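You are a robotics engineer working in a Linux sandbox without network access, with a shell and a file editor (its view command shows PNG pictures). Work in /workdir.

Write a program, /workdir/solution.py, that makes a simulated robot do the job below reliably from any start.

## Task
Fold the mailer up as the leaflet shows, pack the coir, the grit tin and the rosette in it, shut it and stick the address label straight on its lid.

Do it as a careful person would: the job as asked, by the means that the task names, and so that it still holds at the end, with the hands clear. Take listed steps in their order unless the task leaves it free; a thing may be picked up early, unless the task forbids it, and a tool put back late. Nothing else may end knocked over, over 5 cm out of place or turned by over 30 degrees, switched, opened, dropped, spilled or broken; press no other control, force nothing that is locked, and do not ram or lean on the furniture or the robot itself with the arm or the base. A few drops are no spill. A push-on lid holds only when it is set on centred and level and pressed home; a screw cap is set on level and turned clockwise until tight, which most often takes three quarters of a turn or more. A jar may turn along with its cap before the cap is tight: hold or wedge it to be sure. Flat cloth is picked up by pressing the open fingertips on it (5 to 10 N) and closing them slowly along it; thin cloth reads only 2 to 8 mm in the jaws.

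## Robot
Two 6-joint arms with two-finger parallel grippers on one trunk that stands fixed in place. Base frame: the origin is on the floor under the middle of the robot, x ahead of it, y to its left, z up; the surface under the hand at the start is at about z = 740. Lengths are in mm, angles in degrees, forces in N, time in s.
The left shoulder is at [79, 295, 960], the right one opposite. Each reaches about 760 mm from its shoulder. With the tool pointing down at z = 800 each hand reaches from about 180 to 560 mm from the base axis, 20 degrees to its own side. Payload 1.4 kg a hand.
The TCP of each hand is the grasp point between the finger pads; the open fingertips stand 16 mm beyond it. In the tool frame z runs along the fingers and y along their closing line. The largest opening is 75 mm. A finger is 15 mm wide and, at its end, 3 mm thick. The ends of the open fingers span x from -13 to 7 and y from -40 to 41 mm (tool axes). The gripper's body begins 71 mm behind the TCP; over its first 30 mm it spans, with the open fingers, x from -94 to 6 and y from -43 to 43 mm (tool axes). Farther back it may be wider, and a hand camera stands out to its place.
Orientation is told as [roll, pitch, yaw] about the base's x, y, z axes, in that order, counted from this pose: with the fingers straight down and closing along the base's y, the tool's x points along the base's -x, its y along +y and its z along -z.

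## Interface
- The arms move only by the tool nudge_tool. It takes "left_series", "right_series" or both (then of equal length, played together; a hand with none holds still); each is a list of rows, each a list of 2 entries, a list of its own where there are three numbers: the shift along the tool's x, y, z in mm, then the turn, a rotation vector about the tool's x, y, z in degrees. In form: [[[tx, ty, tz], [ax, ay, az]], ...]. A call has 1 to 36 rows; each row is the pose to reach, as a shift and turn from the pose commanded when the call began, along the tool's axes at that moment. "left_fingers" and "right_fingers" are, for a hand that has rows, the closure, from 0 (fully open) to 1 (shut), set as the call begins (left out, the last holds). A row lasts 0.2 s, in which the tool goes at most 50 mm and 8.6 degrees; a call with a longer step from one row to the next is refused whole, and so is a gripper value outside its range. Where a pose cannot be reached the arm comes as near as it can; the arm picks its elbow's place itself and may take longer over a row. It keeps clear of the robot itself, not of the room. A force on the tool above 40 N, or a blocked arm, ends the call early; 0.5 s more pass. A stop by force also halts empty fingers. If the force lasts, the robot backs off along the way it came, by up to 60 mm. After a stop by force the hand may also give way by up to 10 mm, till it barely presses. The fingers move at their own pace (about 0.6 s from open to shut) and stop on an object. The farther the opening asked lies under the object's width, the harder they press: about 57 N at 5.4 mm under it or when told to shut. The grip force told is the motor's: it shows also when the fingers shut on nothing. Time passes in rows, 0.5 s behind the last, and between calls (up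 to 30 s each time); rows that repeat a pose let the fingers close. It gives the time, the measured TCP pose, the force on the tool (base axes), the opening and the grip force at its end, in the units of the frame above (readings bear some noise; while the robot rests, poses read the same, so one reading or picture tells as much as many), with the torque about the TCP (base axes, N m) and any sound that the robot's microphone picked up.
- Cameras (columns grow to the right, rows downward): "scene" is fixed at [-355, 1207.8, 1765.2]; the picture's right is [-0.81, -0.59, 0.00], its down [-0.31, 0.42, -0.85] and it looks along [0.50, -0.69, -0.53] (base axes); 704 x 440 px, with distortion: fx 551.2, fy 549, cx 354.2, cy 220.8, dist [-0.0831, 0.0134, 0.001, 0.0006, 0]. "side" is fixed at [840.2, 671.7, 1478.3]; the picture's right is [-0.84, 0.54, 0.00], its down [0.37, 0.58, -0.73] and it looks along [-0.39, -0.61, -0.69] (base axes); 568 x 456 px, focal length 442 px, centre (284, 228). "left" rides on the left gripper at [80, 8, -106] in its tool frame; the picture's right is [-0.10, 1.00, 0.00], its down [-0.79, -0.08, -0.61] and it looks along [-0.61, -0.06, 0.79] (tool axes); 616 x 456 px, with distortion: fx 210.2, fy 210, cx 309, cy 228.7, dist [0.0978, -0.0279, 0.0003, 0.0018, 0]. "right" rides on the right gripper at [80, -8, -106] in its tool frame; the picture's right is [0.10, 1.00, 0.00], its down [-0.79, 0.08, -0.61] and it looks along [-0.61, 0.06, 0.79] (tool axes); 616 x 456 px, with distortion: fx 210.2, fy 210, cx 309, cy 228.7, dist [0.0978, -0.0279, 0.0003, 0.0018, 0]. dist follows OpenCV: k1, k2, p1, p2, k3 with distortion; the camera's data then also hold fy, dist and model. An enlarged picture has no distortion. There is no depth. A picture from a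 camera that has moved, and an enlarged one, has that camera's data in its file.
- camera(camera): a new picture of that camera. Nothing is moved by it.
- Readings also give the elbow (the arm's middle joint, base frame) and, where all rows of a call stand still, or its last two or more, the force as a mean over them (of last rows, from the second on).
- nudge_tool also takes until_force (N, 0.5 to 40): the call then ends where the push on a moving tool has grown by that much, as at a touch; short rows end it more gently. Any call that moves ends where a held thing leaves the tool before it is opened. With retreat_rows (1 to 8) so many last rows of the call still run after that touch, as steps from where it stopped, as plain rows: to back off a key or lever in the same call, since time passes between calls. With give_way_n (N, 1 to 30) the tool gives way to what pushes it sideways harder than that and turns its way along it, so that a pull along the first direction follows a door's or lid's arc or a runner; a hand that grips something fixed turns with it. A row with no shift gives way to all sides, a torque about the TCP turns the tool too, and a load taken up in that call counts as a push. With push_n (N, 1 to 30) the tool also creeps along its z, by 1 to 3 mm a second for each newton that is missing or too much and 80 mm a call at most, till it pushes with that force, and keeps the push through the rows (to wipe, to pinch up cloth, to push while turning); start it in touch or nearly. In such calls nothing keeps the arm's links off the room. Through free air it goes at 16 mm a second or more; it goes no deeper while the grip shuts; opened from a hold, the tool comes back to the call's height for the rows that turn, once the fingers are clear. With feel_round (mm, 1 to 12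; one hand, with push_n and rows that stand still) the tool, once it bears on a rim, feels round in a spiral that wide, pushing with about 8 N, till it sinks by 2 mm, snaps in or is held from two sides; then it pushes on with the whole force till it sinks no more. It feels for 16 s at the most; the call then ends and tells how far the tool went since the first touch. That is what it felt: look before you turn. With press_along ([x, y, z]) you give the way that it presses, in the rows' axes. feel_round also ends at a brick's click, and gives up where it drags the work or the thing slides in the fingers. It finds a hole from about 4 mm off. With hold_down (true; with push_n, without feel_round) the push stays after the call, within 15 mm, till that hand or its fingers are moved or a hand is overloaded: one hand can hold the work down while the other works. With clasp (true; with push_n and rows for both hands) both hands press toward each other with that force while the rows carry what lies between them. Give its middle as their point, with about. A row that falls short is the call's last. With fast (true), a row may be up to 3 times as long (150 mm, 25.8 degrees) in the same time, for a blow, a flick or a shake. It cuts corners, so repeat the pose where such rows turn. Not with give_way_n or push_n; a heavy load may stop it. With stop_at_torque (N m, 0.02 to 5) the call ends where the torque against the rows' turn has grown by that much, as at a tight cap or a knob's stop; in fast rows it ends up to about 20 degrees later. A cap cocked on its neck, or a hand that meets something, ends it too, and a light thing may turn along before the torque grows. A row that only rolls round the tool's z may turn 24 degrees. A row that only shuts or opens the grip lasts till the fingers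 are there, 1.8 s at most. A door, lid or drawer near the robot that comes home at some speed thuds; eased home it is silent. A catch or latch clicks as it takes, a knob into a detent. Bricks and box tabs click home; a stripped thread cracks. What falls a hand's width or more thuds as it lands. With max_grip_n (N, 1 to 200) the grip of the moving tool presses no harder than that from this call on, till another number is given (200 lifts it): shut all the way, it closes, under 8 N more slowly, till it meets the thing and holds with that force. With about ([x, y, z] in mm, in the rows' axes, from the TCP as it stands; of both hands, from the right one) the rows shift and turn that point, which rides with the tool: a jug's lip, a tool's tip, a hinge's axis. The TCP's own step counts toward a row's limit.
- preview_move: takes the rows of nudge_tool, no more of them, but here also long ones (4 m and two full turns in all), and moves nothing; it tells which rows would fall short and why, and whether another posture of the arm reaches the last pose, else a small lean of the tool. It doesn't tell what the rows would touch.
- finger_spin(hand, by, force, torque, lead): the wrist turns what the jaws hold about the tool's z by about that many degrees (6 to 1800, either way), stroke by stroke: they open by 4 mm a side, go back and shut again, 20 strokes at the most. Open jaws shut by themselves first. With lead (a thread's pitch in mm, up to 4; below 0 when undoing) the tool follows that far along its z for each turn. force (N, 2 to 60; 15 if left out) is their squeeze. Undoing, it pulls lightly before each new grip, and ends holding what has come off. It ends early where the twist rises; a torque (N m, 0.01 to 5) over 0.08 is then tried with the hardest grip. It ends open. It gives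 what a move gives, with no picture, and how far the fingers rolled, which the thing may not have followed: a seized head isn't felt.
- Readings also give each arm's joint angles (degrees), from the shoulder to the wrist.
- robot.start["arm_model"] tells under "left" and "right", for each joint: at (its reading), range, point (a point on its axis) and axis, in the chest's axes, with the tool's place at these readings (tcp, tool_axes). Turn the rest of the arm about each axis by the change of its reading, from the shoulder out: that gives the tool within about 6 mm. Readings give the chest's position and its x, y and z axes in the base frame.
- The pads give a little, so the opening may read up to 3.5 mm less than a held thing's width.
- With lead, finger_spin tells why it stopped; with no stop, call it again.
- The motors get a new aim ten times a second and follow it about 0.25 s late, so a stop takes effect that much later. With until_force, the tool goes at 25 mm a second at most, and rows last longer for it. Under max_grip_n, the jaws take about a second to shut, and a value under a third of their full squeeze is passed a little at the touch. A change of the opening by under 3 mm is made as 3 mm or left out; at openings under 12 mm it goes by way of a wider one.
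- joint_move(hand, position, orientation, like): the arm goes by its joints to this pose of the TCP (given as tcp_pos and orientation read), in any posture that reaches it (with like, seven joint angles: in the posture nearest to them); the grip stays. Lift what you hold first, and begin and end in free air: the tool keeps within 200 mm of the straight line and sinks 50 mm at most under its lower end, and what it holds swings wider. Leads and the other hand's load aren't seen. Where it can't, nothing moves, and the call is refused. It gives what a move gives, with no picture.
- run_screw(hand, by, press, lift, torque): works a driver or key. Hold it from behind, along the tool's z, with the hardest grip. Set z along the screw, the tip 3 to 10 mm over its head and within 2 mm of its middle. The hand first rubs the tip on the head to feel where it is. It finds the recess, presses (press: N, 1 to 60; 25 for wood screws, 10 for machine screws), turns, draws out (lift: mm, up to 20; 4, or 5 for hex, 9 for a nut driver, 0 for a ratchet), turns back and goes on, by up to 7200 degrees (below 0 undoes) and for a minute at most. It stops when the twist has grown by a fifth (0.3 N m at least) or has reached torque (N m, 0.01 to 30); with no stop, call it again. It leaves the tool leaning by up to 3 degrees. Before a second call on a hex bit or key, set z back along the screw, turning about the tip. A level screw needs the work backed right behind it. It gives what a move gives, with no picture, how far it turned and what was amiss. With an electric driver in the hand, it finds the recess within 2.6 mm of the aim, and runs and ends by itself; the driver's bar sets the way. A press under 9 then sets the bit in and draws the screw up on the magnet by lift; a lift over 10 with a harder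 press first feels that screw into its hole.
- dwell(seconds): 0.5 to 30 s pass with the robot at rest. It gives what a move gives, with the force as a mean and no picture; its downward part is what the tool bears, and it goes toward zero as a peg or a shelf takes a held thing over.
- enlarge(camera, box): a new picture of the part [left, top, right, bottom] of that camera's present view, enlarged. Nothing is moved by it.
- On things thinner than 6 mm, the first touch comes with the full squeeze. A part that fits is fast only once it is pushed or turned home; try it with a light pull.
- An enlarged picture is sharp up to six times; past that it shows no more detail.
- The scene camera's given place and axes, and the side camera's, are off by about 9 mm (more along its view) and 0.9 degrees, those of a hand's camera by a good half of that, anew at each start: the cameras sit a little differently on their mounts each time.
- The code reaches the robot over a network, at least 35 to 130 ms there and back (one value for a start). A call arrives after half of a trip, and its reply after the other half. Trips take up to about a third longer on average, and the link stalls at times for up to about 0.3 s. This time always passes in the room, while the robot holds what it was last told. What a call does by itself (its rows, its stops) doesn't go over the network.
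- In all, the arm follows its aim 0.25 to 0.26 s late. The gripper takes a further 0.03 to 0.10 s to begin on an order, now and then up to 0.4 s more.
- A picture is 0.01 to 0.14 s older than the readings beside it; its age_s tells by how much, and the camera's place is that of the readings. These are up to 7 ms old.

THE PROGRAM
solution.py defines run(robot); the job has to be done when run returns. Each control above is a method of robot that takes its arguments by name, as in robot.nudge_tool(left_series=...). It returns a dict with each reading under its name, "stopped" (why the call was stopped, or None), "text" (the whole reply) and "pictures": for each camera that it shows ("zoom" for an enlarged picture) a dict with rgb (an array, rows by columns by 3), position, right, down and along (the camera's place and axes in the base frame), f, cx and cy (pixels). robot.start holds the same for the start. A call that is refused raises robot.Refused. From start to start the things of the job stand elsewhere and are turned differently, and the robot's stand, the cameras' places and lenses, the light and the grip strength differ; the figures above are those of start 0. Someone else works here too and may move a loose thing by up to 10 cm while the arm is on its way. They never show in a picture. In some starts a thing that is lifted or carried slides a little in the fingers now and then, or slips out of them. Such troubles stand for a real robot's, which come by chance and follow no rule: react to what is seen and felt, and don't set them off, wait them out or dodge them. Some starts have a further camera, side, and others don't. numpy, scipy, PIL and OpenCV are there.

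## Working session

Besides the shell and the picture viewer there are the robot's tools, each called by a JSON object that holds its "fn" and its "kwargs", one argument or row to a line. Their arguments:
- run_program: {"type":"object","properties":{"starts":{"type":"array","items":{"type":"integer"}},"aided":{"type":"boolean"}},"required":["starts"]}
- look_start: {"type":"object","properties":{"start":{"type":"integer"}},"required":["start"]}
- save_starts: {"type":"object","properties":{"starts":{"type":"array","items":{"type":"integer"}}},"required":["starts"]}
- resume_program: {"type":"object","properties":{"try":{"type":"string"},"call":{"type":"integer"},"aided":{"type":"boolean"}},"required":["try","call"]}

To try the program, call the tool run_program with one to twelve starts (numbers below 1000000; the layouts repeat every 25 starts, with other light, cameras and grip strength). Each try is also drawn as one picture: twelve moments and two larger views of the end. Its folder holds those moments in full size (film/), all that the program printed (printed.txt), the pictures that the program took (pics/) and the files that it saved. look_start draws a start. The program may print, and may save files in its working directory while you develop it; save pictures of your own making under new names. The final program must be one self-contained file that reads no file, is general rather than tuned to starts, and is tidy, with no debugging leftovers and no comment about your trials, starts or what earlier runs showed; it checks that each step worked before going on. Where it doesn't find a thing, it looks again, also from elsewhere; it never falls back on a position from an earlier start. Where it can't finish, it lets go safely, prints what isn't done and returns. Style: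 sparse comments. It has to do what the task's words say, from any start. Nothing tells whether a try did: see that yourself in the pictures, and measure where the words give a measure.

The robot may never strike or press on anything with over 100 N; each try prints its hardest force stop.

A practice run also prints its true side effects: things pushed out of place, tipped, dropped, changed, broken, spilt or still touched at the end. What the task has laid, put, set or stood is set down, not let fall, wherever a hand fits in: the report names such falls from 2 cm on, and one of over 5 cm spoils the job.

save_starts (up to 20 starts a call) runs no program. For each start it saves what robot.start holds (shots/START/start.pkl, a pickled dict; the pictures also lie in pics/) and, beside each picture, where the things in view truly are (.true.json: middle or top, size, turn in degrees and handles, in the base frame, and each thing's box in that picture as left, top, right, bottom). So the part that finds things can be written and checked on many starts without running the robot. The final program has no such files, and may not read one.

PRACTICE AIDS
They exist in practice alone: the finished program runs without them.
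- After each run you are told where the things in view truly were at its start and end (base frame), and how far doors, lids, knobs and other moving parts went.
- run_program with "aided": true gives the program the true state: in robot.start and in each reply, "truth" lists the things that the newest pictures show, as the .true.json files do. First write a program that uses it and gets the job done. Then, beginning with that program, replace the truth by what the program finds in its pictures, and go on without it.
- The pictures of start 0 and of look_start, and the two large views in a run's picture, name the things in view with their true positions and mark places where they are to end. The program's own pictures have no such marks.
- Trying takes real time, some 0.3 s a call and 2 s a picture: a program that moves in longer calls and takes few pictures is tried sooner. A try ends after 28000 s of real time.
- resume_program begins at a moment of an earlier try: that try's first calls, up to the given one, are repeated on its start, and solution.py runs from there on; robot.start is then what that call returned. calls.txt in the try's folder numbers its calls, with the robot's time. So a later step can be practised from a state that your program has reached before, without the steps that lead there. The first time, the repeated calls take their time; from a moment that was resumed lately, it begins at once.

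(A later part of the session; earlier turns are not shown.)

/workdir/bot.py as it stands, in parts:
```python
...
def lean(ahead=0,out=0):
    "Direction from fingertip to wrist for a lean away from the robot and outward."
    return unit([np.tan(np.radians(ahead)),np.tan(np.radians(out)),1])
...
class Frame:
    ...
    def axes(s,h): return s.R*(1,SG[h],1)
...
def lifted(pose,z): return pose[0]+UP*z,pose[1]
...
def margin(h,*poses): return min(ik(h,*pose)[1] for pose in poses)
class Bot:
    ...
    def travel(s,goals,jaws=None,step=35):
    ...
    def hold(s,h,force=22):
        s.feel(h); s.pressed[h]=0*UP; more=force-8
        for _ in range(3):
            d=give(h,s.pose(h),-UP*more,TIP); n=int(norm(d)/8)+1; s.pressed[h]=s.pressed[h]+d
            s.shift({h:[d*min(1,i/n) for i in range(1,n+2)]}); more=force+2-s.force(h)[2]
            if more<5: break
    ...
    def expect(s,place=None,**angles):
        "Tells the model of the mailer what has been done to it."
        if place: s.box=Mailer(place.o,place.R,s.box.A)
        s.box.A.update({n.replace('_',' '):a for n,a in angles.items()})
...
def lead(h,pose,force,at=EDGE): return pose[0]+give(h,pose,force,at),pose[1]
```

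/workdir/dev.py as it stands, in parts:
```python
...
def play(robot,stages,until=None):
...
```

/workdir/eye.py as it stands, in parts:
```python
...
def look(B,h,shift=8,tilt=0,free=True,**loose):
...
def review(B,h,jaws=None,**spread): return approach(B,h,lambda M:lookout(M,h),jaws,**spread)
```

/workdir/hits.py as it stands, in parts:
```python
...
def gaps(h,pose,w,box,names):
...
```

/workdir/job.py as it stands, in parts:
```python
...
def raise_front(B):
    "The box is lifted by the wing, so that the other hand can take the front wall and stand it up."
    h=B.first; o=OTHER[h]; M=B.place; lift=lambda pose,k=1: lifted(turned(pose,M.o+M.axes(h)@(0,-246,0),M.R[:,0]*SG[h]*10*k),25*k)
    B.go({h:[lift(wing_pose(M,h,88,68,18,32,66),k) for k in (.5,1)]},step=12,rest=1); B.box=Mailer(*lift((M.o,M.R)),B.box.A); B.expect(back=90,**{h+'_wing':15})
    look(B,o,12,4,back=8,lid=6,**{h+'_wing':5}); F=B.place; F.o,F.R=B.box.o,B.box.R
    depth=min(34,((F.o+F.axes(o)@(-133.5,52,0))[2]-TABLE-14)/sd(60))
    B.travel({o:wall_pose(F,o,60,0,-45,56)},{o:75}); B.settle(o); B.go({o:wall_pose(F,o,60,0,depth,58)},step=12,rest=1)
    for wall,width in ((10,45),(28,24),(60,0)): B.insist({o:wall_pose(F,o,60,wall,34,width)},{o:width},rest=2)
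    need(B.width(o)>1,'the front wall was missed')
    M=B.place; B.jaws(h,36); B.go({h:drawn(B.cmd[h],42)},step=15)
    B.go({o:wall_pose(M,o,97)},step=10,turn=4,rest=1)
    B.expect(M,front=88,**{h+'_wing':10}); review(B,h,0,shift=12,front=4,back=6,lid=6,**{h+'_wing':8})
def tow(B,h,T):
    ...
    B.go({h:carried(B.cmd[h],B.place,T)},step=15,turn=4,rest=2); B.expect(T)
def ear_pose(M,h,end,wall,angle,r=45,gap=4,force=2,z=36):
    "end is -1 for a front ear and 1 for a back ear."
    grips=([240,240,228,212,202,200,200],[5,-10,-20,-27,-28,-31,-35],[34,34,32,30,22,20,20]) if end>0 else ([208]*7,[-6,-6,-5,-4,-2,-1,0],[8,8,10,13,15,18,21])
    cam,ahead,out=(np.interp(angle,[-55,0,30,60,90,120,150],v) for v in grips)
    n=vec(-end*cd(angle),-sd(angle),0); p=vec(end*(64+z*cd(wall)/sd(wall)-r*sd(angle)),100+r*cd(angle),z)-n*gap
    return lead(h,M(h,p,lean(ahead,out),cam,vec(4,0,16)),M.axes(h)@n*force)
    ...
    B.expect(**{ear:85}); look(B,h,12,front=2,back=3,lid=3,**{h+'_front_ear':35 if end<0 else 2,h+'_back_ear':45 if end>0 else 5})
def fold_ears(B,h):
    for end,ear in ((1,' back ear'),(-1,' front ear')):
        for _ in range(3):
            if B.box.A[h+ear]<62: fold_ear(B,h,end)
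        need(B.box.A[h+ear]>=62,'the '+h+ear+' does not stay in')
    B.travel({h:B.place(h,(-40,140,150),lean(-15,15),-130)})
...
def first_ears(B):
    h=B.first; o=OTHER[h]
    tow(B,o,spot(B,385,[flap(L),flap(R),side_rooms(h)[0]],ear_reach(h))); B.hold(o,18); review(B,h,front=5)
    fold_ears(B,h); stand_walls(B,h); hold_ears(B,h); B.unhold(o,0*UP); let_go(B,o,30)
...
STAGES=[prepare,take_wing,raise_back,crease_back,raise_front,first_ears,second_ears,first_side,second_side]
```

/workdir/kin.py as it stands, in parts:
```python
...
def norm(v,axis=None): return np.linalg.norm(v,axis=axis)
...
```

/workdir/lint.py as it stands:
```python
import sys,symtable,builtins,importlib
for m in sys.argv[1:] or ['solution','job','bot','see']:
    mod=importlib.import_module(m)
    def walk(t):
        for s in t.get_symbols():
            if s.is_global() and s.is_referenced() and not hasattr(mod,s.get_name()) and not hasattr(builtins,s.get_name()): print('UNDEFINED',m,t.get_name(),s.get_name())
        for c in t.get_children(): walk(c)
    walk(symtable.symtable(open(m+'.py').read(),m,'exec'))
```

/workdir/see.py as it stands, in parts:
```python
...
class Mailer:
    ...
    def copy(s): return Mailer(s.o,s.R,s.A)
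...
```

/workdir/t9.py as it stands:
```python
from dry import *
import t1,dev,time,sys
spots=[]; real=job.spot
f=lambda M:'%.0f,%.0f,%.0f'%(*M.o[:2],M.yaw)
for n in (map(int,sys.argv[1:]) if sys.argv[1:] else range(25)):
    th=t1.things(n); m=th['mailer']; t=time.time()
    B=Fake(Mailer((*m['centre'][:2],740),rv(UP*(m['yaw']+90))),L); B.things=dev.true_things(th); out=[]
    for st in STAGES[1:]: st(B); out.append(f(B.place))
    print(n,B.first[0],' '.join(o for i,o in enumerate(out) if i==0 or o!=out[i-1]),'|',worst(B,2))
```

```bash
cd /workdir && python3 - <<'E'
s=open('job.py').read()
old=s[s.index("    grips=([240"):s.index("    n=vec(-end*cd(angle)")]
new='''    grips=([196,182,187,191,197,198],[-26,-13,-9,-23,-34,-36],[42,37,38,33,22,20]) if end>0 else ([208]*6,[-6,-6,-5,-4,-2,0],[8,8,10,13,15,21])
    cam,ahead,out=np.array([np.interp(angle,[-46,0,30,60,90,150],v) for v in grips])+(end>0)*max(0,r-45)*vec(.45,.05,.15)
'''
s=s.replace(old,new)
s=s.replace("""B.expect(M,front=88,**{h+'_wing':10}); review(B,h,0,shift=12,front=4,back=6,lid=6,**{h+'_wing':8})""","""B.expect(M,front=87,**{h+'_wing':10}); review(B,h,0,shift=12,back=6,lid=6,**{h+'_wing':8})""")
s=s.replace("B.hold(o,18); review(B,h,front=5)","B.hold(o,18); B.expect(front=87); review(B,h)")
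open('job.py','w').write(s)
E
python3 hits.py fold_ear skip=ear,base lid=-22; python3 t9.py 0 2 4 5 9 13 15 24; ./lg 144 | sed -n 34,95p
```

```text
fold_ear:147L back/tip -4 @72,61,43; back/fin -6 @72,61,43; lid/tip 0 @72,61,43; lid/fin -6 @72,61,43; Lwin/tip 6 @58,63,41; Lwin/fin -9 @72,61,43; Lwin/roo -6 @72,61,43; Lwin/bod -11 @72,61,43; front/tip -4 @-72,59,35; front/fin -9 @-72,59,35
fold_ear:148L Lwin/bod 7 @46,68,38; front/tip -2 @-59,63,35; front/fin -5 @-59,63,35
fold_ear:147R back/tip -5 @72,61,43; back/fin -6 @72,61,43; lid/tip 0 @72,61,43; lid/fin -7 @72,61,43; Rwin/tip 5 @65,62,42; Rwin/fin -7 @72,61,43; Rwin/roo -1 @72,61,43; Rwin/bod -5 @72,61,43; front/fin -9 @-72,59,35; front/tip -4 @-72,59,35
fold_ear:148R back/tip -1 @59,65,41; back/fin 2 @59,65,41; lid/tip 6 @59,65,41; lid/fin 5 @59,65,41; Rwin/tip 6 @59,65,41; Rwin/fin 4 @59,65,41; Rwin/bod 4 @59,65,41; front/tip 6 @-46,67,35; front/fin 4 @-46,67,35
0 l 310,60,-0 390,10,-0 390,6,-0 385,0,-0 385,100,-0 375,40,-0 | 
2 l 295,30,4 390,-30,-0 390,-34,-0 385,-30,-4 355,60,16 375,40,-0 | 
4 l 310,90,-0 375,100,8 376,96,8 385,110,-8 355,140,-8 375,40,-0 | pinch_wing:67L -2J4 raise_back:100L -4J6 crease_back:108R -2far crease_back:110L -3J6 crease_back:110R -1far crease_back:111L 0J6 crease_back:112L 1J6 crease_back:112R -2J4 fold_ear:147R -8J6 fold_ear:148R -6J6 fold_ear:146R -5J6
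5 r 310,-90,-0 390,-70,-4 390,-66,-4 385,-80,-0 385,-90,-0 375,40,-0 | pinch_wing:67R -2J4
9 l 310,90,-0 375,90,8 376,86,8 385,110,-0 385,140,-0 375,40,-0 | pinch_wing:67L -2J4 crease_back:108R 1far crease_back:112R 2far
13 l 310,60,-0 405,40,-0 405,36,-0 385,30,-0 385,80,-4 375,40,-0 | 
15 l 310,60,-0 405,20,-0 405,16,-0 385,20,-0 385,90,-0 375,40,-0 | 
24 l 310,60,-0 405,0,4 405,-4,4 385,0,-0 375,40,-0 | 
== first_ears /144 t=247
145 tow:133 go R -86 52 45 F 5 1 9 w9 front=74 x=402 y=41
146 first_ears:213 hold R -86 52 45 F 5 2 10 w9
147 first_ears:213 hold R -76 55 44 F 5 2 19 w2.7 front=86 x=400 yaw=1
148 approach:63 trav L -64 221 173 F 7 -1 1 w0
149 first_ears:213 LOOK L q0.44 err 0 1 r0.0 t0 front=76/86
150 fold_ear:146 trav L 69 220 122 F -7 -2 0 w0
151 fold_ear:146 trav L 70 214 122 F -3 -1 2 w0
152 fold_ear:146 go L 110 112 34 F 10 0 -3 w0 Lbe=-39
153 fold_ear:147 go L 87 99 42 F -5 4 3 w0 front=91 back=83 lid=-24 Lbe=74 Lwin=1 x=382 y=20 yaw=-4
154 fold_ear:148 go L 53 120 102 F 0 0 -5 w0 back=92 Lbe=36 x=375 y=24 yaw=0
155 fold_ear:149 LOOK L q0.31 err -1 0 r-0.7 t0 front=76/92 Lbe=36/36 Lwin=15/1
156 fold_ear:146 trav L 68 211 120 F -8 -1 0 w0
157 fold_ear:146 go L 87 139 35 F 7 1 -4 w0
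158 fold_ear:147 go L 62 58 39 F -9 2 4 w0 back=77 Lbe=172
159 fold_ear:148 go L 23 99 103 F 1 0 -5 w0 back=82 Lbe=91
160 fold_ear:149 LOOK L q0.35 err 6 0 r-0.9 t0 front=80/92 Lbe=90/91 Lwin=15/1
161 fold_ear:146 trav L -93 153 110 F 3 -1 -2 w0
162 fold_ear:146 go L -85 153 36 F -1 0 4 w0
163 fold_ear:147 go L -46 63 34 F 9 4 1 w0 Lfe=172 x=373 y=27
164 fold_ear:148 go L -29 97 103 F 5 -1 -1 w0 Lfe=92
165 fold_ear:149 LOOK L q0.43 err -1 -2 r-0.5 t0 front=84/92 Lfe=92/92 Lbe=90/91 Lwin=15/1
166 fold_ears:155 trav L -41 136 152 F 5 -2 1 w0
167 approach:63 trav L -52 215 170 F -5 -1 -1 w0
168 stand_walls:160 LOOK L q0.49 err 1 1 r-0.2 t0 front=92/92 back=83/82 lid=-24/-23 Lfe=94/92 Lbe=92/91?
169 stand_walls:162 go R -72 53 42 F 1 6 27 w2.7 front=89
170 stand_walls:165 trav L 141 202 127 F -9 -3 0 w0
171 stand_walls:165 go L 111 201 126 F -8 -3 0 w0 back=92 lid=-14 Lwin=8
172 approach:63 trav L -52 215 172 F 5 2 1 w0
173 stand_walls:160 LOOK L q0.48 err 0 1 r-0.6 t0 front=89/89 back=93/92 lid=-16/-14 Lfe=94/92 Lbe=92/91? Lwin=15/8
174 approach:63 trav L -14 131 110 F 0 0 4 w45.6
175 hold_ears:173 LOOK L q0.43 err -1 0 r-0.3 t0 Lfe=92/92 Lbe=93/91 Lwin=15/8
176 hold_ears:174 go L 0 107 13 F -1 0 3 w45.6
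177 hold_ears:174 sett L 0 107 12 F -4 2 3 w45.6
178 hold_ears:174 sett L 3 105 13 F -4 3 4 w45.6
179 hold_ears:175 go L 5 98 14 F -3 4 2 w19.9
180 hold_ears:175 sett L 2 99 12 F 2 0 1 w19.9
181 hold_ears:175 jaws L 2 100 13 F 2 0 1 w2.3 Lfe=90
182 first_ears:214 unho R -70 51 46 F -1 11 24 w2.7
183 let_go:178 jaws R -80 52 38 F 0 3 6 w29.6
184 let_go:178 go R -76 57 143 F 0 0 -3 w29.6
== second_ears /184 t=339
185 approach:63 trav R -57 215 168 F 4 0 0 w0
186 second_ears:216 LOOK R q0.46 err -1 0 r-0.5 t0 Lwin=15/8
187 tow:133 go L 4 101 12 F -1 0 1 w2.3 x=390 y=79 yaw=-2
188 approach:63 trav R -74 213 167 F 3 -1 -1 w0
189 second_ears:217 LOOK R q0.46 err -1 0 r-0.7 t0 Lwin=15/8
190 fold_ear:146 trav R 58 216 115 F 0 0 1 w0
191 fold_ear:146 trav R 65 211 119 F -7 1 1 w0
192 fold_ear:146 go R 108 110 32 F 11 -3 -3 w0
193 fold_ear:147 go R 53 63 42 F -8 3 2 w0 Rbe=172 x=400 yaw=0
194 fold_ear:148 go R 18 99 105 F 0 -1 -4 w0 Rbe=91 x=394 yaw=-2
195 fold_ear:149 LOOK R q0.42 err -3 1 r-0.1 t0 Rbe=91/91
196 fold_ear:146 trav R -86 150 111 F 3 -2 -3 w0
197 fold_ear:146 go R -90 150 39 F 1 1 3 w0
198 fold_ear:147 go R -54 61 35 F 6 -1 -2 w0 Rfe=172 x=383 yaw=-7
199 fold_ear:148 go R -14 92 103 F 0 0 -4 w0 Rfe=90 Rbe=80 x=386 yaw=-5
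200 fold_ear:149 LOOK R q0.43 err -2 0 r-0.7 t0 Rfe=90/90 Rbe=84/80
201 fold_ears:155 trav R -43 136 151 F 4 -3 1 w0
== first_side /201 t=379
201 378.6 s nudge_tool
```

```bash
cd /workdir && cat > solution.py <<'E'
import sys; sys.path.insert(0,'/workdir')
from dev import *
from job import *
def run(robot): play(robot,STAGES)
E
python3 lint.py job eye
```

```text
(no output)
```

{"fn": "resume_program", "kwargs": {
  "try": "144_start13",
  "call": 128,
  "aided": true
}}

```text
start 13: the program ran to its end; ended at 308 s after 42 calls; force stops 0; side effects: parcel front is still touched; picture: runs/145_start13/film.png
truly, at the start (base frame, mm): mailer middle [409.0, 68.0, 741.0], turned -92.0 degrees; coir middle [368.0, 440.0, 760.0], turned 103.0 degrees; mailer inside top [413.0, 68.0, 743.0], turned -92.0 degrees; grit tin middle [451.0, 459.0, 760.0], turned 103.0 degrees; rosette middle [533.0, 477.0, 766.0], turned 103.0 degrees; address label middle [503.0, -289.0, 815.0], turned -79.0 degrees; label feeder middle [539.0, -282.0, 777.0], turned -79.0 degrees; mailer right inner wall middle [403.0, -145.0, 741.0], turned to 0.0 degrees (shut 90.0, open 0.0); goods board middle [451.0, 459.0, 744.0], turned 103.0 degrees; mailer right wall top middle [404.0, -107.0, 741.0], turned to 0.0 degrees (shut 90.0, open 0.0); mailer right front ear middle [308.0, -58.0, 741.0], turned to -0.0 degrees (shut 90.0, open 0.0); mailer right outer wall middle [405.0, -70.0, 741.0], turned to 0.0 degrees (shut 90.0, open 0.0); mailer right back ear middle [502.0, -63.0, 741.0], turned to 0.0 degrees (shut 90.0, open 0.0); mailer left inner wall middle [415.0, 281.0, 741.0], turned to 0.0 degrees (shut 90.0, open 0.0)
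truly, at the end (base frame, mm): mailer middle [398.0, 13.0, 741.0], turned -98.0 degrees; coir middle [368.0, 440.0, 760.0], turned 103.0 degrees; mailer inside top [402.0, 12.0, 743.0], turned -98.0 degrees; grit tin middle [451.0, 459.0, 760.0], turned 103.0 degrees; rosette middle [533.0, 477.0, 766.0], turned 103.0 degrees; address label middle [503.0, -289.0, 815.0], turned -79.0 degrees; mailer front wall middle [336.0, 21.0, 776.0], turned to 93.0 degrees (shut 90.0, open 0.0); mailer right front ear middle [319.0, -107.0, 775.0], turned to -1.1 degrees (shut 90.0, open 0.0); mailer left front ear middle [363.0, 145.0, 774.0], turned to 20.7 degrees (shut 90.0, open 0.0); mailer left lid wing middle [499.0, 113.0, 873.0], turned to 38.2 degrees (shut 90.0, open 0.0); mailer right outer wall middle [380.0, -124.0, 742.0], turned to 0.2 degrees (shut 90.0, open 0.0); mailer left outer wall middle [416.0, 150.0, 742.0], turned to 0.0 degrees (shut 90.0, open 0.0); mailer left back ear middle [488.0, 130.0, 774.0], turned to -13.6 degrees (shut 90.0, open 0.0); mailer left wall top middle [421.0, 187.0, 742.0], turned to 0.7 degrees (shut 90.0, open 0.0); mailer back wall middle [465.0, 4.0, 776.0], turned to 84.1 degrees (shut 90.0, open 0.0); mailer right wall top middle [375.0, -161.0, 742.0], turned to 0.8 degrees (shut 90.0, open 0.0)
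truly, parts that move: mailer right inner wall turns from 90 (shut) to 0 (open) degrees: 0 at the start, 0 to 1.6 on the way, 0.9 at the end; mailer right wall top turns from 90 (shut) to 0 (open) degrees: 0 at the start, -0.8 to 3.3 on the way, 0.8 at the end; mailer right front ear turns from 90 (shut) to 0 (open) degrees: -0 at the start, -1.2 to 1.3 on the way, -1.1 at the end; mailer right outer wall turns from 90 (shut) to 0 (open) degrees: 0 at the start, -1.4 to 10.8 on the way, 0.2 at the end; mailer right back ear turns from 90 (shut) to 0 (open) degrees: 0 at the start, -78.7 to 0 on the way, -39.8 at the end; mailer left inner wall turns from 90 (shut) to 0 (open) degrees: 0 at the start, 0 to 0 on the way, -0 at the end; mailer left lid wing turns from 90 (shut) to 0 (open) degrees: -4.5 at the start, -9.4 to 75.6 on the way, 38.2 at the end; mailer left wall top turns from 90 (shut) to 0 (open) degrees: 0.8 at the start, 0.6 to 0.8 on the way, 0.7 at the end
```

```bash
cd /workdir && ./lg
```

```text
== raise_front /128 t=216
129 raise_front:122 go L 72 114 215 F -10 1 -3 w2 lid=-22 Lwin=16 x=419 y=12 yaw=3 tilt=11
130 raise_front:123 LOOK R q0.48 err -2 -1 r-0.4 t1 back=91/108? lid=-24/-22 Lwin=13/16
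131 raise_front:125 trav R -139 62 96 F 1 0 3 w74.9
132 raise_front:125 sett R -136 62 94 F -3 3 2 w74.9
133 raise_front:125 sett R -134 61 94 F -4 4 2 w74.9
134 raise_front:125 go R -92 51 31 F -3 1 4 w74.9
135 raise_front:126 insi R -100 49 38 F 2 -2 -4 w45.2 front=6 x=423 y=16 yaw=5
136 raise_front:126 insi R -105 52 58 F 1 -1 -2 w24.6 front=14 lid=-24 Lwin=14 Rout=4 x=429 y=21 tilt=15
137 raise_front:126 insi R -87 60 79 F -2 0 -3 w2.7 front=49 Rout=6 Rtop=3 x=427 y=24 tilt=17
138 raise_front:128 jaws L 72 99 213 F 3 0 0 w35.9 front=45 back=101 lid=-22 Lwin=8 Rout=11 yaw=7 tilt=19
139 raise_front:128 go L 77 124 246 F -9 0 -3 w35.9
140 raise_front:129 go R -67 50 41 F -3 0 5 w2.7 front=92 back=92 Rbe=-40 Rout=1 Rtop=1 x=441 yaw=5 tilt=0
141 approach:63 trav L -72 213 172 F 3 0 0 w0
142 raise_front:130 LOOK L q0.44 err 1 1 r-0.5 t0 back=92/92 lid=-22/-22 Lwin=11/8?
== first_ears /142 t=241
143 tow:133 go R -67 48 41 F 5 -2 4 w2.7 x=382 y=36 yaw=-1
144 first_ears:213 hold R -67 48 40 F 4 1 11 w2.7
145 first_ears:213 hold R -67 49 39 F 2 0 20 w2.7
146 approach:63 trav L -54 224 170 F 6 0 0 w0
147 first_ears:213 LOOK L q0.46 err 2 1 r-0.3 t0 
148 fold_ear:146 trav L 64 221 119 F -7 -3 0 w0
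149 fold_ear:146 trav L 64 214 119 F 4 2 -1 w0
150 fold_ear:146 go L 121 114 43 F 8 3 0 w0 back=103 Lbe=-60
151 fold_ear:147 go L 71 87 46 F -5 9 5 w0 back=111 lid=-25 Lbe=-12 Lwin=76 x=386 y=28 yaw=-5
152 fold_ear:148 go L 34 105 106 F 1 0 -5 w0 front=94 back=108 lid=-23 Lwin=65 x=376 y=33 yaw=0
153 fold_ear:149 LOOK L q0.32 err -2 3 r0.0 t0 back=97/108 Lbe=99/-12 Lwin=11/65
154 fold_ear:146 trav L -75 154 111 F 0 -2 -4 w0 back=93 Lwin=38
155 fold_ear:146 go L -87 154 40 F -2 2 3 w0
156 fold_ear:147 go L -86 69 33 F 4 1 -2 w0 back=90 Lfe=25 x=383 y=25 yaw=-5
157 fold_ear:148 go L -33 107 103 F 1 0 -3 w0 back=88 Lfe=14 x=386
158 fold_ear:149 LOOK L q0.49 err 0 1 r-0.5 t0 Lfe=14/14 Lbe=98/-13 Lwin=11/38
159 fold_ear:146 trav L -75 150 112 F 6 -2 -1 w0 y=27
160 fold_ear:146 go L -84 151 40 F 0 0 3 w0
161 fold_ear:147 go L -82 82 28 F 3 6 -1 w0 Lfe=33 y=20
162 fold_ear:148 go L -19 104 104 F 1 -1 -4 w0 back=85 Lfe=15 x=388 y=22
163 fold_ear:149 LOOK L q0.46 err -1 1 r0.4 t0 Lfe=16/15 Lbe=97/-13 Lwin=11/38
164 fold_ear:146 trav L -78 151 110 F 6 -1 -1 w0
165 fold_ear:146 go L -84 151 41 F -1 0 3 w0
166 fold_ear:147 go L -72 98 24 F 6 18 3 w0 Lfe=43 x=385 y=16
167 fold_ear:148 go L -19 107 102 F 1 0 -3 w0 Lfe=21 x=389 yaw=-7
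168 fold_ear:149 LOOK L q0.48 err -1 0 r-0.0 t0 Lfe=21/21 Lbe=97/-14 Lwin=11/38
FAILED the left front ear does not stay in
  ALL front 93 | back 84 | lid -23 | left front ear 21 | left back ear -14 | left wing 38 | right back ear -40 | M [389.1  15.6] -7
170 307.7 s camera
```

View /workdir/runs/145_start13/film.png

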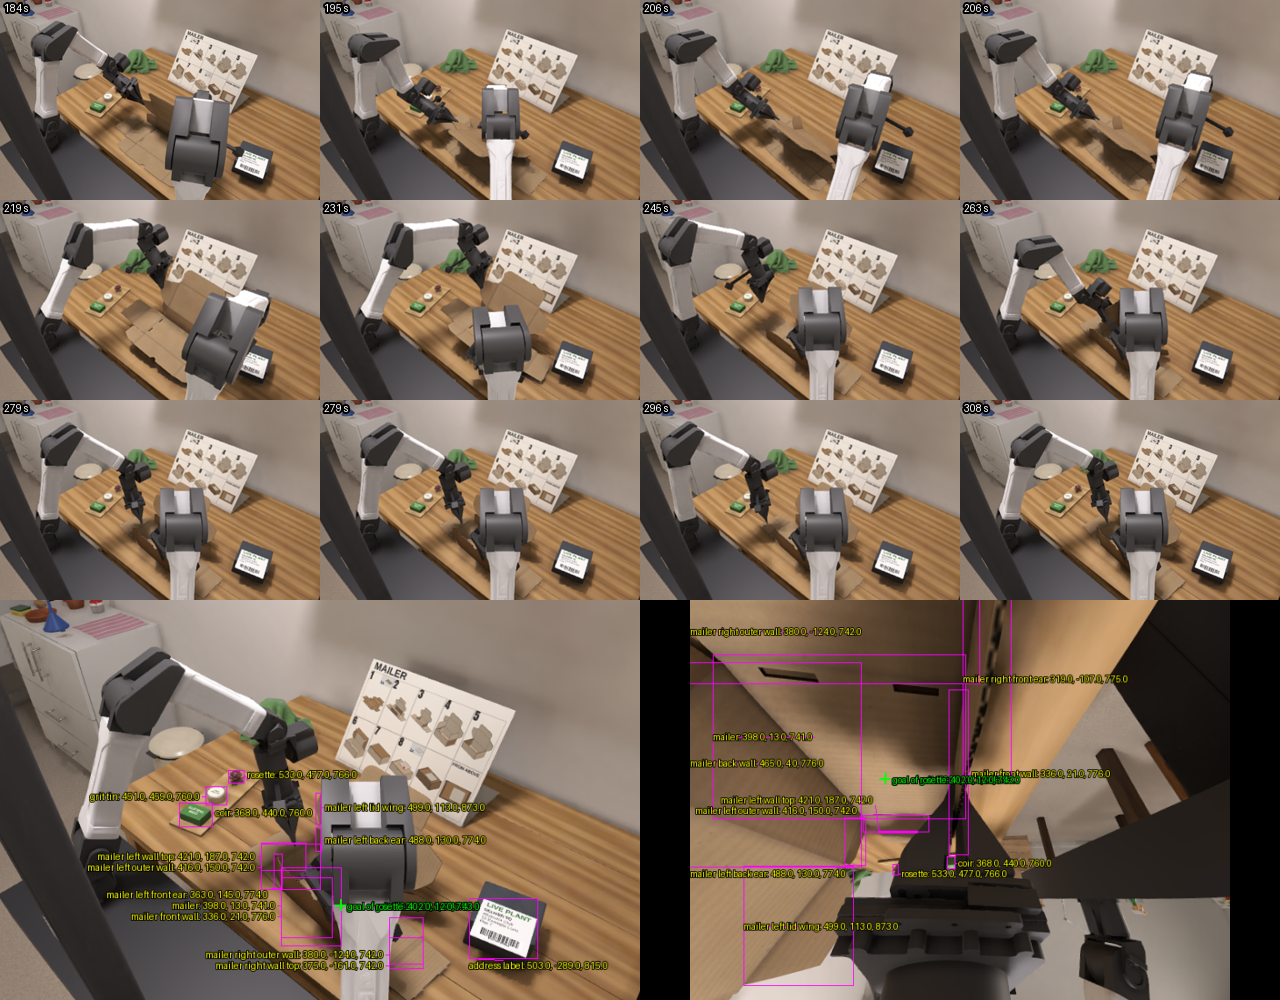

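```bash
cd /workdir && cat > t11.py <<'E'
from hits import *
import itertools
np.set_printoptions(precision=0,suppress=True)
M0=Frame(385,0,0)
places=[Frame(385,y,yaw) for y,yaw in [(-90,-4),(-40,0),(40,0),(100,0)]]
def pose(M,angle,r,gap,cam,ahead,out,z=36):
    n=vec(-cd(angle),-sd(angle),0); p=vec(64-r*sd(angle),100+r*cd(angle),z)-n*gap
    return M(L,p,lean(ahead,out),cam,vec(4,0,16))
def score(angle,r,gap,g,tell=False):
    m=[margin(L,pose(M,angle,r,gap,*g)) for M in places]
    P=pose(M0,angle,r,gap,*g); c=99; who=None
    if min(m)>-8 or tell:
      for lid,wing in [(-25,0),(-25,12),(-12,10)]:
        box=Mailer(M0.o,M0.R,{'back':88,'lid':lid,'left wing':wing,'left back ear':angle,'front':88})
        G=gaps(L,P,0,box,['left wing','lid']+(['left back ear','left outer'] if lid==-12 else []))
        for k,v in G.items():
            if k[0]=='left back ear': v+=(12 if gap<10 else -3) if k[1] in('tip','fin') else 0
            if v<c: c,who=v,k
    return (round(min(c,min(m)*1.5+2,16)),round(c),who,np.array(m)) if tell else min(c,min(m)*1.5+2,16)
rng=np.random.default_rng(0); prev=np.array([240.,5,40,30])
for angle,r,gap in [(-46,85,24),(-46,65,24),(-46,46,22),(-46,46,4),(-23,46,4),(0,44,4),(30,40,4),(60,36,4),(90,36,4),(120,39,4)]:
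    g=prev.copy(); base=g.copy()
    f=lambda g: score(angle,r,gap,g)-.08*norm((g-base)*(.5,1,1,.5))-max(0,g[3]-40)-max(0,20-g[3])
    best=f(g)
    for it in range(160):
        c=g+rng.normal(size=4)*(12,6,6,4)*(1.5 if it<70 else .5); v=f(c)
        if v>best: best,g=v,c
    prev=g; print(angle,r,gap,g,score(angle,r,gap,g,True),flush=True)
E
time python3 t11.py
```

```text
-46 85 24 [246.  -7.  42.  36.] (16, 17, ('left wing', 'cam'), array([13., 27., 24., 17.]))
-46 65 24 [266.  -0.  45.  28.] (10, 10, ('left back ear', 'tip'), array([ 7., 21., 19., 13.]))
-46 46 22 [314.   8.  44.  35.] (1, 1, ('left wing', 'bod'), array([ 0., 15., 16., 13.]))
-46 46 4 [318.  11.  51.  30.] (8, 8, ('left back ear', 'tip'), array([ 8., 21., 18., 11.]))
-23 46 4 [311.  12.  51.  29.] (8, 8, ('left back ear', 'tip'), array([13., 26., 22., 11.]))
0 44 4 [310.  16.  57.  21.] (11, 11, ('left outer', 'tip'), array([18., 31., 20.,  6.]))
30 40 4 [306.  19.  60.  24.] (12, 12, ('left back ear', 'tip'), array([26., 28., 21.,  7.]))
60 36 4 [295.  21.  64.  22.] (13, 13, ('left outer', 'tip'), array([23., 23., 24.,  8.]))
90 36 4 [273.   5.  74.  25.] (14, 14, ('left back ear', 'tip'), array([17., 15., 14., 17.]))
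120 39 4 [262.  -4.  79.  40.] (9, 9, ('left outer', 'bod'), array([16., 14.,  9., 12.]))
real	0m14.648s
user	0m13.848s
sys	0m0.857s
```

```bash
cd /workdir && ./lg 144 | sed -n 1,17p; ./lg 141 | grep -A16 "== raise_back"
```

```text
== crease_back /113 t=186
114 crease_back:105 LOOK R q0.35 err 1 -1 r-0.3 t0 back=136/89? lid=11/11 Lwin=-10/-5
115 crease_back:108 go R 24 50 57 F -6 5 0 w0 back=136
116 crease_back:110 go L -35 144 91 F -4 2 0 w2 R 10 50 45 F 4 -2 14 w0 back=142 lid=-2 Lbe=-9 Lwin=-8 Rbe=-9 x=401 y=22
117 crease_back:110 go L -41 144 81 F -7 9 12 w2 R 1 52 34 F 6 1 25 w0 back=149 lid=-7 Lbe=-26 Rbe=-26
118 crease_back:110 go L -42 144 76 F -8 10 12 w2 R -1 53 28 F 4 1 28 w0 back=152 lid=-10 Rbe=-38
119 crease_back:110 go L -44 144 73 F -2 5 3 w2 R -4 53 22 F 4 0 29 w0 back=157 lid=-15 Rbe=-55
120 crease_back:110 go L -45 145 70 F 1 1 0 w2 R -5 53 18 F 0 1 29 w0 back=162 lid=-21 Rbe=-74
121 crease_back:111 go L -18 147 84 F -11 -3 -3 w3.1 lid=-54 Lbe=-79 Lwin=-3 Rbe=-79
122 crease_back:112 go L -32 147 89 F 1 -2 -4 w2 R 16 40 61 F -8 6 1 w0 back=149 lid=-17 Lbe=-48 Lwin=-6 Rbe=-48
123 crease_back:112 go R 90 218 128 F 1 0 -3 w0
124 crease_back:113 go L 45 147 131 F -5 -1 1 w2 Lbe=-42 Lwin=9 Rbe=-42 x=416 y=17 yaw=1
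125 approach:63 trav R -85 204 169 F 6 -1 1 w74.9 back=108 lid=-29
126 crease_back:114 LOOK R q0.43 err -1 -1 r-0.3 t0 back=107/108 lid=-29/-29 Lwin=9/9
127 approach:63 trav R -53 216 171 F -7 0 -2 w74.9
128 crease_back:114 LOOK R q0.45 err -1 -1 r-0.3 t1 back=108/108 lid=-30/-29 Lwin=8/9
== raise_front /128 t=216
== raise_back /98 t=151
99 raise_back:93 trav R -31 27 87 F -3 6 1 w0
100 raise_back:93 go R -29 25 14 F -1 -1 3 w0
101 raise_back:93 hold R -28 26 5 F -3 2 9 w0
102 raise_back:93 hold R -30 26 3 F -6 -1 27 w0
103 raise_back:94 go L 147 141 107 F -5 -2 4 w2 back=42 lid=7 Lwin=18
104 raise_back:94 unho R -26 22 27 F -1 0 -4 w0
105 raise_back:95 go L 151 140 106 F -11 -2 3 w2 R -25 32 43 F -3 2 2 w0 lid=4 x=396 y=47 yaw=4
106 raise_back:95 go R -28 34 17 F 0 0 4 w0
107 raise_back:95 hold R -29 35 4 F -2 1 6 w0
108 raise_back:95 hold R -28 35 5 F -7 2 12 w0
109 raise_back:95 hold R -30 35 3 F -3 -2 20 w0
110 raise_back:96 go L 46 143 128 F 0 8 13 w2 back=86 lid=22 Lwin=3 x=398
111 raise_back:96 unho R -33 40 26 F 4 -5 -3 w0 back=89 lid=20 x=395 y=43 yaw=1
112 raise_back:97 go R -20 205 130 F 0 -1 -3 w0 Lwin=5
113 raise_back:98 go L -37 147 87 F -2 2 6 w2 R 70 196 132 F -7 3 -1 w0 lid=11 Lwin=-4 y=30 yaw=-1
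== crease_back /113 t=186
```

```bash
cd /workdir && python3 - <<'E'
s=open('t11.py').read()
s=s[:s.index("rng=np.random")]+'''rng=np.random.default_rng(0); prev=np.array([240.,5,40,30])
for angle,r,gap,cam in [(-46,85,22,265),(-46,65,22,265),(-46,50,20,265),(-46,50,4,265),(-23,48,4,255),(0,46,4,240),(30,42,4,222),(60,38,4,205),(90,36,4,198),(120,39,4,198)]:
    g=prev.copy(); g[0]=cam; base=g.copy()
    f=lambda g: score(angle,r,gap,g)-.08*norm((g-base)*(.5,1,1,.5))-max(0,g[3]-40)-max(0,22-g[3])
    best=f(g)
    for it in range(160):
        c=g+rng.normal(size=4)*(0,6,6,4)*(1.5 if it<70 else .5); v=f(c)
        if v>best: best,g=v,c
    prev=g; print(angle,r,gap,g,score(angle,r,gap,g,True),flush=True)
'''
open('t11.py','w').write(s)
E
python3 t11.py
```

```text
-46 85 22 [265.  -6.  43.  30.] (16, 23, ('left back ear', 'tip'), array([10., 24., 20., 14.]))
-46 65 22 [265.  -0.  45.  23.] (9, 9, ('left back ear', 'tip'), array([ 8., 22., 19., 13.]))
-46 50 20 [265.   9.  46.  25.] (-1, -1, ('left back ear', 'tip'), array([-2., 13., 10.,  5.]))
-46 50 4 [265.   7.  46.  26.] (8, 8, ('left back ear', 'tip'), array([ 7., 21., 18., 12.]))
-23 48 4 [255.  11.  44.  22.] (8, 8, ('left back ear', 'tip'), array([ 9., 23., 19., 13.]))
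0 46 4 [240.  15.  42.  25.] (11, 11, ('left back ear', 'tip'), array([11., 25., 21., 11.]))
30 42 4 [222.  15.  42.  27.] (12, 12, ('left back ear', 'tip'), array([26., 39., 28., 19.]))
60 38 4 [205.  17.  43.  31.] (13, 13, ('left back ear', 'tip'), array([37., 43., 32., 23.]))
90 36 4 [198.  14.  50.  31.] (13, 13, ('left back ear', 'tip'), array([36., 37., 39., 31.]))
120 39 4 [198.  19.  50.  26.] (7, 7, ('left wing', 'fin'), array([32., 36., 39., 29.]))
```

```bash
cd /workdir && python3 - <<'E'
s=open('t11.py').read()
s=s[:s.index("rng=np.random")]+'''W=np.array([(-46,50,26,265,6,46),(0,46,26,240,10,44),(30,42,29,220,2,45),(60,38,34,198,-24,40),(90,36,36,197,-34,22),(150,43,36,198,-36,20),(176,44,36,198,-36,20)])
for a in range(-46,177,10):
    r,z,cam,ahead,out=[np.interp(a,W[:,0],W[:,k]) for k in range(1,6)]
    print(a,score(a,r,4,(cam,ahead,out,z),True))
for r,gap,z in [(95,22,60),(90,22,30),(75,22,28),(60,22,26),(50,22,26)]:
    print(r,score(-46,r,gap,(265,6-(r-50)*.3,46,z),True))
'''
open('t11.py','w').write(s)
E
python3 t11.py
```

```text
-46 (8, 8, ('left back ear', 'tip'), array([ 9., 23., 20., 13.]))
-36 (8, 8, ('left back ear', 'tip'), array([11., 25., 21., 14.]))
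-26 (7, 7, ('left back ear', 'tip'), array([13., 27., 23., 16.]))
-16 (8, 8, ('left back ear', 'tip'), array([16., 30., 25., 18.]))
-6 (9, 9, ('left back ear', 'tip'), array([19., 33., 28., 18.]))
4 (11, 11, ('left back ear', 'tip'), array([25., 38., 32., 21.]))
14 (11, 11, ('left back ear', 'tip'), array([35., 43., 38., 27.]))
24 (11, 11, ('left back ear', 'tip'), array([43., 43., 44., 33.]))
34 (11, 11, ('left back ear', 'tip'), array([45., 44., 44., 42.]))
44 (12, 12, ('left back ear', 'tip'), array([48., 48., 45., 45.]))
54 (12, 12, ('left back ear', 'tip'), array([37., 40., 48., 46.]))
64 (11, 11, ('left back ear', 'tip'), array([29., 32., 43., 47.]))
74 (12, 12, ('left back ear', 'tip'), array([25., 27., 37., 40.]))
84 (12, 12, ('left back ear', 'tip'), array([21., 23., 33., 33.]))
94 (12, 12, ('left back ear', 'tip'), array([19., 20., 30., 30.]))
104 (12, 12, ('left back ear', 'tip'), array([18., 19., 30., 29.]))
114 (13, 13, ('left back ear', 'tip'), array([17., 19., 30., 29.]))
124 (13, 13, ('left back ear', 'tip'), array([17., 18., 29., 29.]))
134 (13, 13, ('left back ear', 'tip'), array([16., 17., 28., 29.]))
144 (12, 12, ('left wing', 'bod'), array([16., 17., 27., 30.]))
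154 (6, 6, ('left wing', 'bod'), array([16., 17., 27., 31.]))
164 (1, 1, ('left wing', 'bod'), array([16., 17., 26., 33.]))
174 (-4, -4, ('left wing', 'bod'), array([16., 17., 26., 35.]))
95 (16, 31, ('left back ear', 'tip'), array([ 9., 23., 18., 10.]))
90 (16, 27, ('left back ear', 'tip'), array([ 9., 23., 18., 11.]))
75 (12, 16, ('left back ear', 'tip'), array([ 7., 20., 17., 10.]))
60 (6, 6, ('left back ear', 'tip'), array([ 4., 18., 15.,  9.]))
50 (0, 0, ('left back ear', 'tip'), array([ 2., 16., 14.,  9.]))
```

```bash
cd /workdir && python3 - <<'E'
s=open('job.py').read()
old=s[s.index("def ear_pose"):s.index("def fold_ears")]
new='''# For each angle of an ear: how far out and how high it is pushed, and the hand's heading and leans.
BACK_EAR=vec((-46,50,26,265,4,46),(0,46,26,240,10,44),(30,42,29,220,2,45),(60,38,34,198,-24,40),(90,36,36,197,-34,22),(170,44,36,198,-37,20))
FRONT_EAR=vec((0,42,36,208,-6,8),(90,42,36,208,-2,15),(170,44,36,208,0,21))
def ear_pose(M,h,end,wall,angle,gap=4,force=0,beyond=0,up=0):
    "end is -1 for a front ear and 1 for a back ear."
    angles,*table=(BACK_EAR if end>0 else FRONT_EAR).T; r,z,cam,ahead,out=(np.interp(angle,angles,v) for v in table); r+=beyond
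    n=vec(-end*cd(angle),-sd(angle),0); p=vec(end*(64+z*cd(wall)/sd(wall)-r*sd(angle)),100+r*cd(angle),z+up)-n*gap
    return lead(h,M(h,p,lean(ahead,out),cam,vec(4,0,16)),M.axes(h)@n*force)
def ear_reach(h): return lambda M:[(h,ear_pose(M,h,end,88,angle,gap)) for end,angle,gap in ((1,-46,28),(1,90,4),(1,176,4),(-1,0,24),(-1,176,4))]
def fold_ear(B,h,end):
    "Bends an ear far enough in to stay in."
    wall='back' if end>0 else 'front'; ear=h+' '+wall+' ear'; start=-46 if end>0 and B.box.A[ear]<20 else 0; M=B.place
    P=lambda *v,**k: ear_pose(M,h,end,B.box.A[wall],*v,**k)
    behind=[lifted(P(0,0,beyond=65),95),P(start,28,beyond=45,up=25),P(start,28,beyond=42),P(start,28,beyond=4)] if end>0 else [P(0,24,beyond=10,up=75),P(0,24,beyond=8)]
    B.travel({h:behind[0]},{h:0}); B.go({h:behind[1:]},rest=1)
    B.go({h:[P(a,4,2) for a in (start,start/2,0,30,60,90,120,140,160)]+[P(176,4,5)]},step=8,rest=2)
    B.go({h:[P(140),P(110),P(100,up=25),P(100,up=70)]},step=15,rest=1)
    B.expect(**{ear:85}); look(B,h,12,front=2,back=3,lid=3,**{h+'_front_ear':35 if end<0 else 2,h+'_back_ear':45 if end>0 else 5})
'''
s=s.replace(old,new)
open('job.py','w').write(s)
E
python3 lint.py job; python3 hits.py fold_ear skip=ear,base lid=-22 back=88; python3 t9.py 0 2 4 5 9 13 15 24
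```

```text
fold_ear:149L back/tip -5 @71,61,43; Lwin/bod -7 @71,61,43; back/fin -5 @71,61,43; lid/tip 1 @71,61,43; lid/fin -5 @71,61,43; Lwin/tip 4 @65,62,42; Lwin/fin -6 @71,61,43; Lwin/roo -3 @71,61,43; front/fin -9 @-72,59,35; front/tip -4 @-72,59,35
fold_ear:150L back/tip 0 @59,66,41; back/fin 4 @59,66,41; Lwin/fin 4 @59,66,41; Lwin/roo 6 @59,66,41; Lwin/bod 2 @59,66,41; front/tip 6 @-46,68,35; front/fin 4 @-46,68,35
fold_ear:149R back/tip -4 @72,61,44; back/fin -6 @72,61,44; lid/tip 1 @72,61,44; lid/fin -6 @72,61,44; Rwin/tip 3 @65,62,42; Rwin/fin -5 @72,61,44; Rwin/roo 2 @72,61,44; Rwin/bod 0 @72,61,44; front/fin -9 @-72,59,35; front/tip -4 @-72,59,35
fold_ear:150R back/tip 0 @60,65,41; back/fin 4 @60,65,41; Rwin/fin 7 @60,65,41; front/tip 6 @-46,68,35; front/fin 4 @-46,68,35
0 l 310,60,-0 390,10,-0 390,6,-0 385,0,-0 385,100,-0 375,40,-0 | fold_ear:148L -0far fold_ear:148R 0far
2 l 295,30,4 390,-30,-0 390,-34,-0 385,-30,-4 355,30,4 375,40,-0 | fold_ear:148L -11far
4 l 310,90,-0 375,100,8 376,96,8 385,110,-0 355,140,-4 375,40,-0 | pinch_wing:67L -2J4 raise_back:100L -4J6 crease_back:108R -2far crease_back:110L -3J6 crease_back:110R -1far crease_back:111L 0J6 crease_back:112L 1J6 crease_back:112R -2J4 fold_ear:148L -14J4 fold_ear:149R -0J6 fold_ear:150R -0J6 fold_ear:148R 1J6
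5 r 310,-90,-0 390,-70,-4 390,-66,-4 385,-80,-0 385,-90,-0 375,40,-0 | pinch_wing:67R -2J4 fold_ear:148R -7far fold_ear:148L 0far
9 l 310,90,-0 375,90,8 376,86,8 385,110,-0 385,140,-0 375,40,-0 | pinch_wing:67L -2J4 crease_back:108R 1far crease_back:112R 2far fold_ear:148L -14J4 fold_ear:148R -3far
13 l 310,60,-0 405,40,-0 405,36,-0 385,30,-0 385,80,-4 375,40,-0 | fold_ear:148L -2far
15 l 310,60,-0 405,20,-0 405,16,-0 385,20,-0 385,90,-0 375,40,-0 | fold_ear:148L -1far fold_ear:148R 0far
24 l 310,60,-0 405,0,4 405,-4,4 385,0,-0 375,40,-0 | fold_ear:148L -0far fold_ear:148R -0far
```

{"fn": "resume_program", "kwargs": {
  "try": "145_start13",
  "call": 142,
  "aided": true
}}

```text
start 13: the program ran to its end; ended at 494 s after 139 calls; force stops 0; side effects: none; picture: runs/146_start13/film.png
truly, at the start (base frame, mm): mailer middle [409.0, 68.0, 741.0], turned -92.0 degrees; coir middle [368.0, 440.0, 760.0], turned 103.0 degrees; mailer inside top [413.0, 68.0, 743.0], turned -92.0 degrees; grit tin middle [451.0, 459.0, 760.0], turned 103.0 degrees; rosette middle [533.0, 477.0, 766.0], turned 103.0 degrees; address label middle [503.0, -289.0, 815.0], turned -79.0 degrees; label feeder middle [539.0, -282.0, 777.0], turned -79.0 degrees; mailer right inner wall middle [403.0, -145.0, 741.0], turned to 0.0 degrees (shut 90.0, open 0.0); goods board middle [451.0, 459.0, 744.0], turned 103.0 degrees; mailer right wall top middle [404.0, -107.0, 741.0], turned to 0.0 degrees (shut 90.0, open 0.0); mailer right front ear middle [308.0, -58.0, 741.0], turned to -0.0 degrees (shut 90.0, open 0.0); mailer right outer wall middle [405.0, -70.0, 741.0], turned to 0.0 degrees (shut 90.0, open 0.0); mailer right back ear middle [502.0,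 -63.0, 741.0], turned to 0.0 degrees (shut 90.0, open 0.0); mailer left inner wall middle [415.0, 281.0, 741.0], turned to 0.0 degrees (shut 90.0, open 0.0)
truly, at the end (base frame, mm): mailer middle [379.0, 36.0, 741.0], turned -90.0 degrees; coir middle [368.0, 440.0, 760.0], turned 103.0 degrees; mailer inside top [383.0, 36.0, 743.0], turned -90.0 degrees; grit tin middle [451.0, 459.0, 760.0], turned 103.0 degrees; rosette middle [533.0, 477.0, 766.0], turned 103.0 degrees; address label middle [503.0, -289.0, 815.0], turned -79.0 degrees; mailer right wall top middle [379.0, -64.0, 811.0], turned to 86.2 degrees (shut 90.0, open 0.0); mailer left lid wing middle [456.0, 153.0, 873.0], turned to 7.8 degrees (shut 90.0, open 0.0); mailer right lid wing middle [459.0, -82.0, 872.0], turned to 0.1 degrees (shut 90.0, open 0.0); mailer left wall top middle [380.0, 136.0, 811.0], turned to 85.5 degrees (shut 90.0, open 0.0); mailer right front ear middle [344.0, -64.0, 775.0], turned to 89.6 degrees (shut 90.0, open 0.0); mailer left front ear middle [344.0, 136.0, 775.0], turned to 89.6 degrees (shut 90.0, open 0.0); mailer right outer wall middle [379.0, -68.0, 776.0], turned to 89.6 degrees (shut 90.0, open 0.0); mailer left outer wall middle [380.0, 139.0, 776.0], turned to 89.6 degrees (shut 90.0, open 0.0); mailer right inner wall middle [379.0, -60.0, 777.0], turned to 93.2 degrees (shut 90.0, open 0.0); mailer left inner wall middle [380.0, 132.0, 777.0], turned to 93.8 degrees (shut 90.0, open 0.0)
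truly, parts that move: mailer right inner wall turns from 90 (shut) to 0 (open) degrees: 0 at the start, 0 to 110.6 on the way, 93.2 at the end; mailer right wall top turns from 90 (shut) to 0 (open) degrees: 0 at the start, -0.8 to 92.9 on the way, 86.2 at the end; mailer right front ear turns from 90 (shut) to 0 (open) degrees: -0 at the start, -1.2 to 164 on the way, 89.6 at the end; mailer right outer wall turns from 90 (shut) to 0 (open) degrees: 0 at the start, -1.4 to 90.4 on the way, 89.6 at the end; mailer right back ear turns from 90 (shut) to 0 (open) degrees: 0 at the start, -39.9 to 172 on the way, 89.6 at the end; mailer left inner wall turns from 90 (shut) to 0 (open) degrees: 0 at the start, 0 to 109.7 on the way, 93.8 at the end; mailer left lid wing turns from 90 (shut) to 0 (open) degrees: 9.3 at the start, 7.8 to 16.5 on the way, 7.8 at the end; mailer left back ear turns from 90 (shut) to 0 (open) degrees: -42.2 at the start, -42.5 to 172 on the way, 89.6 at the end
```

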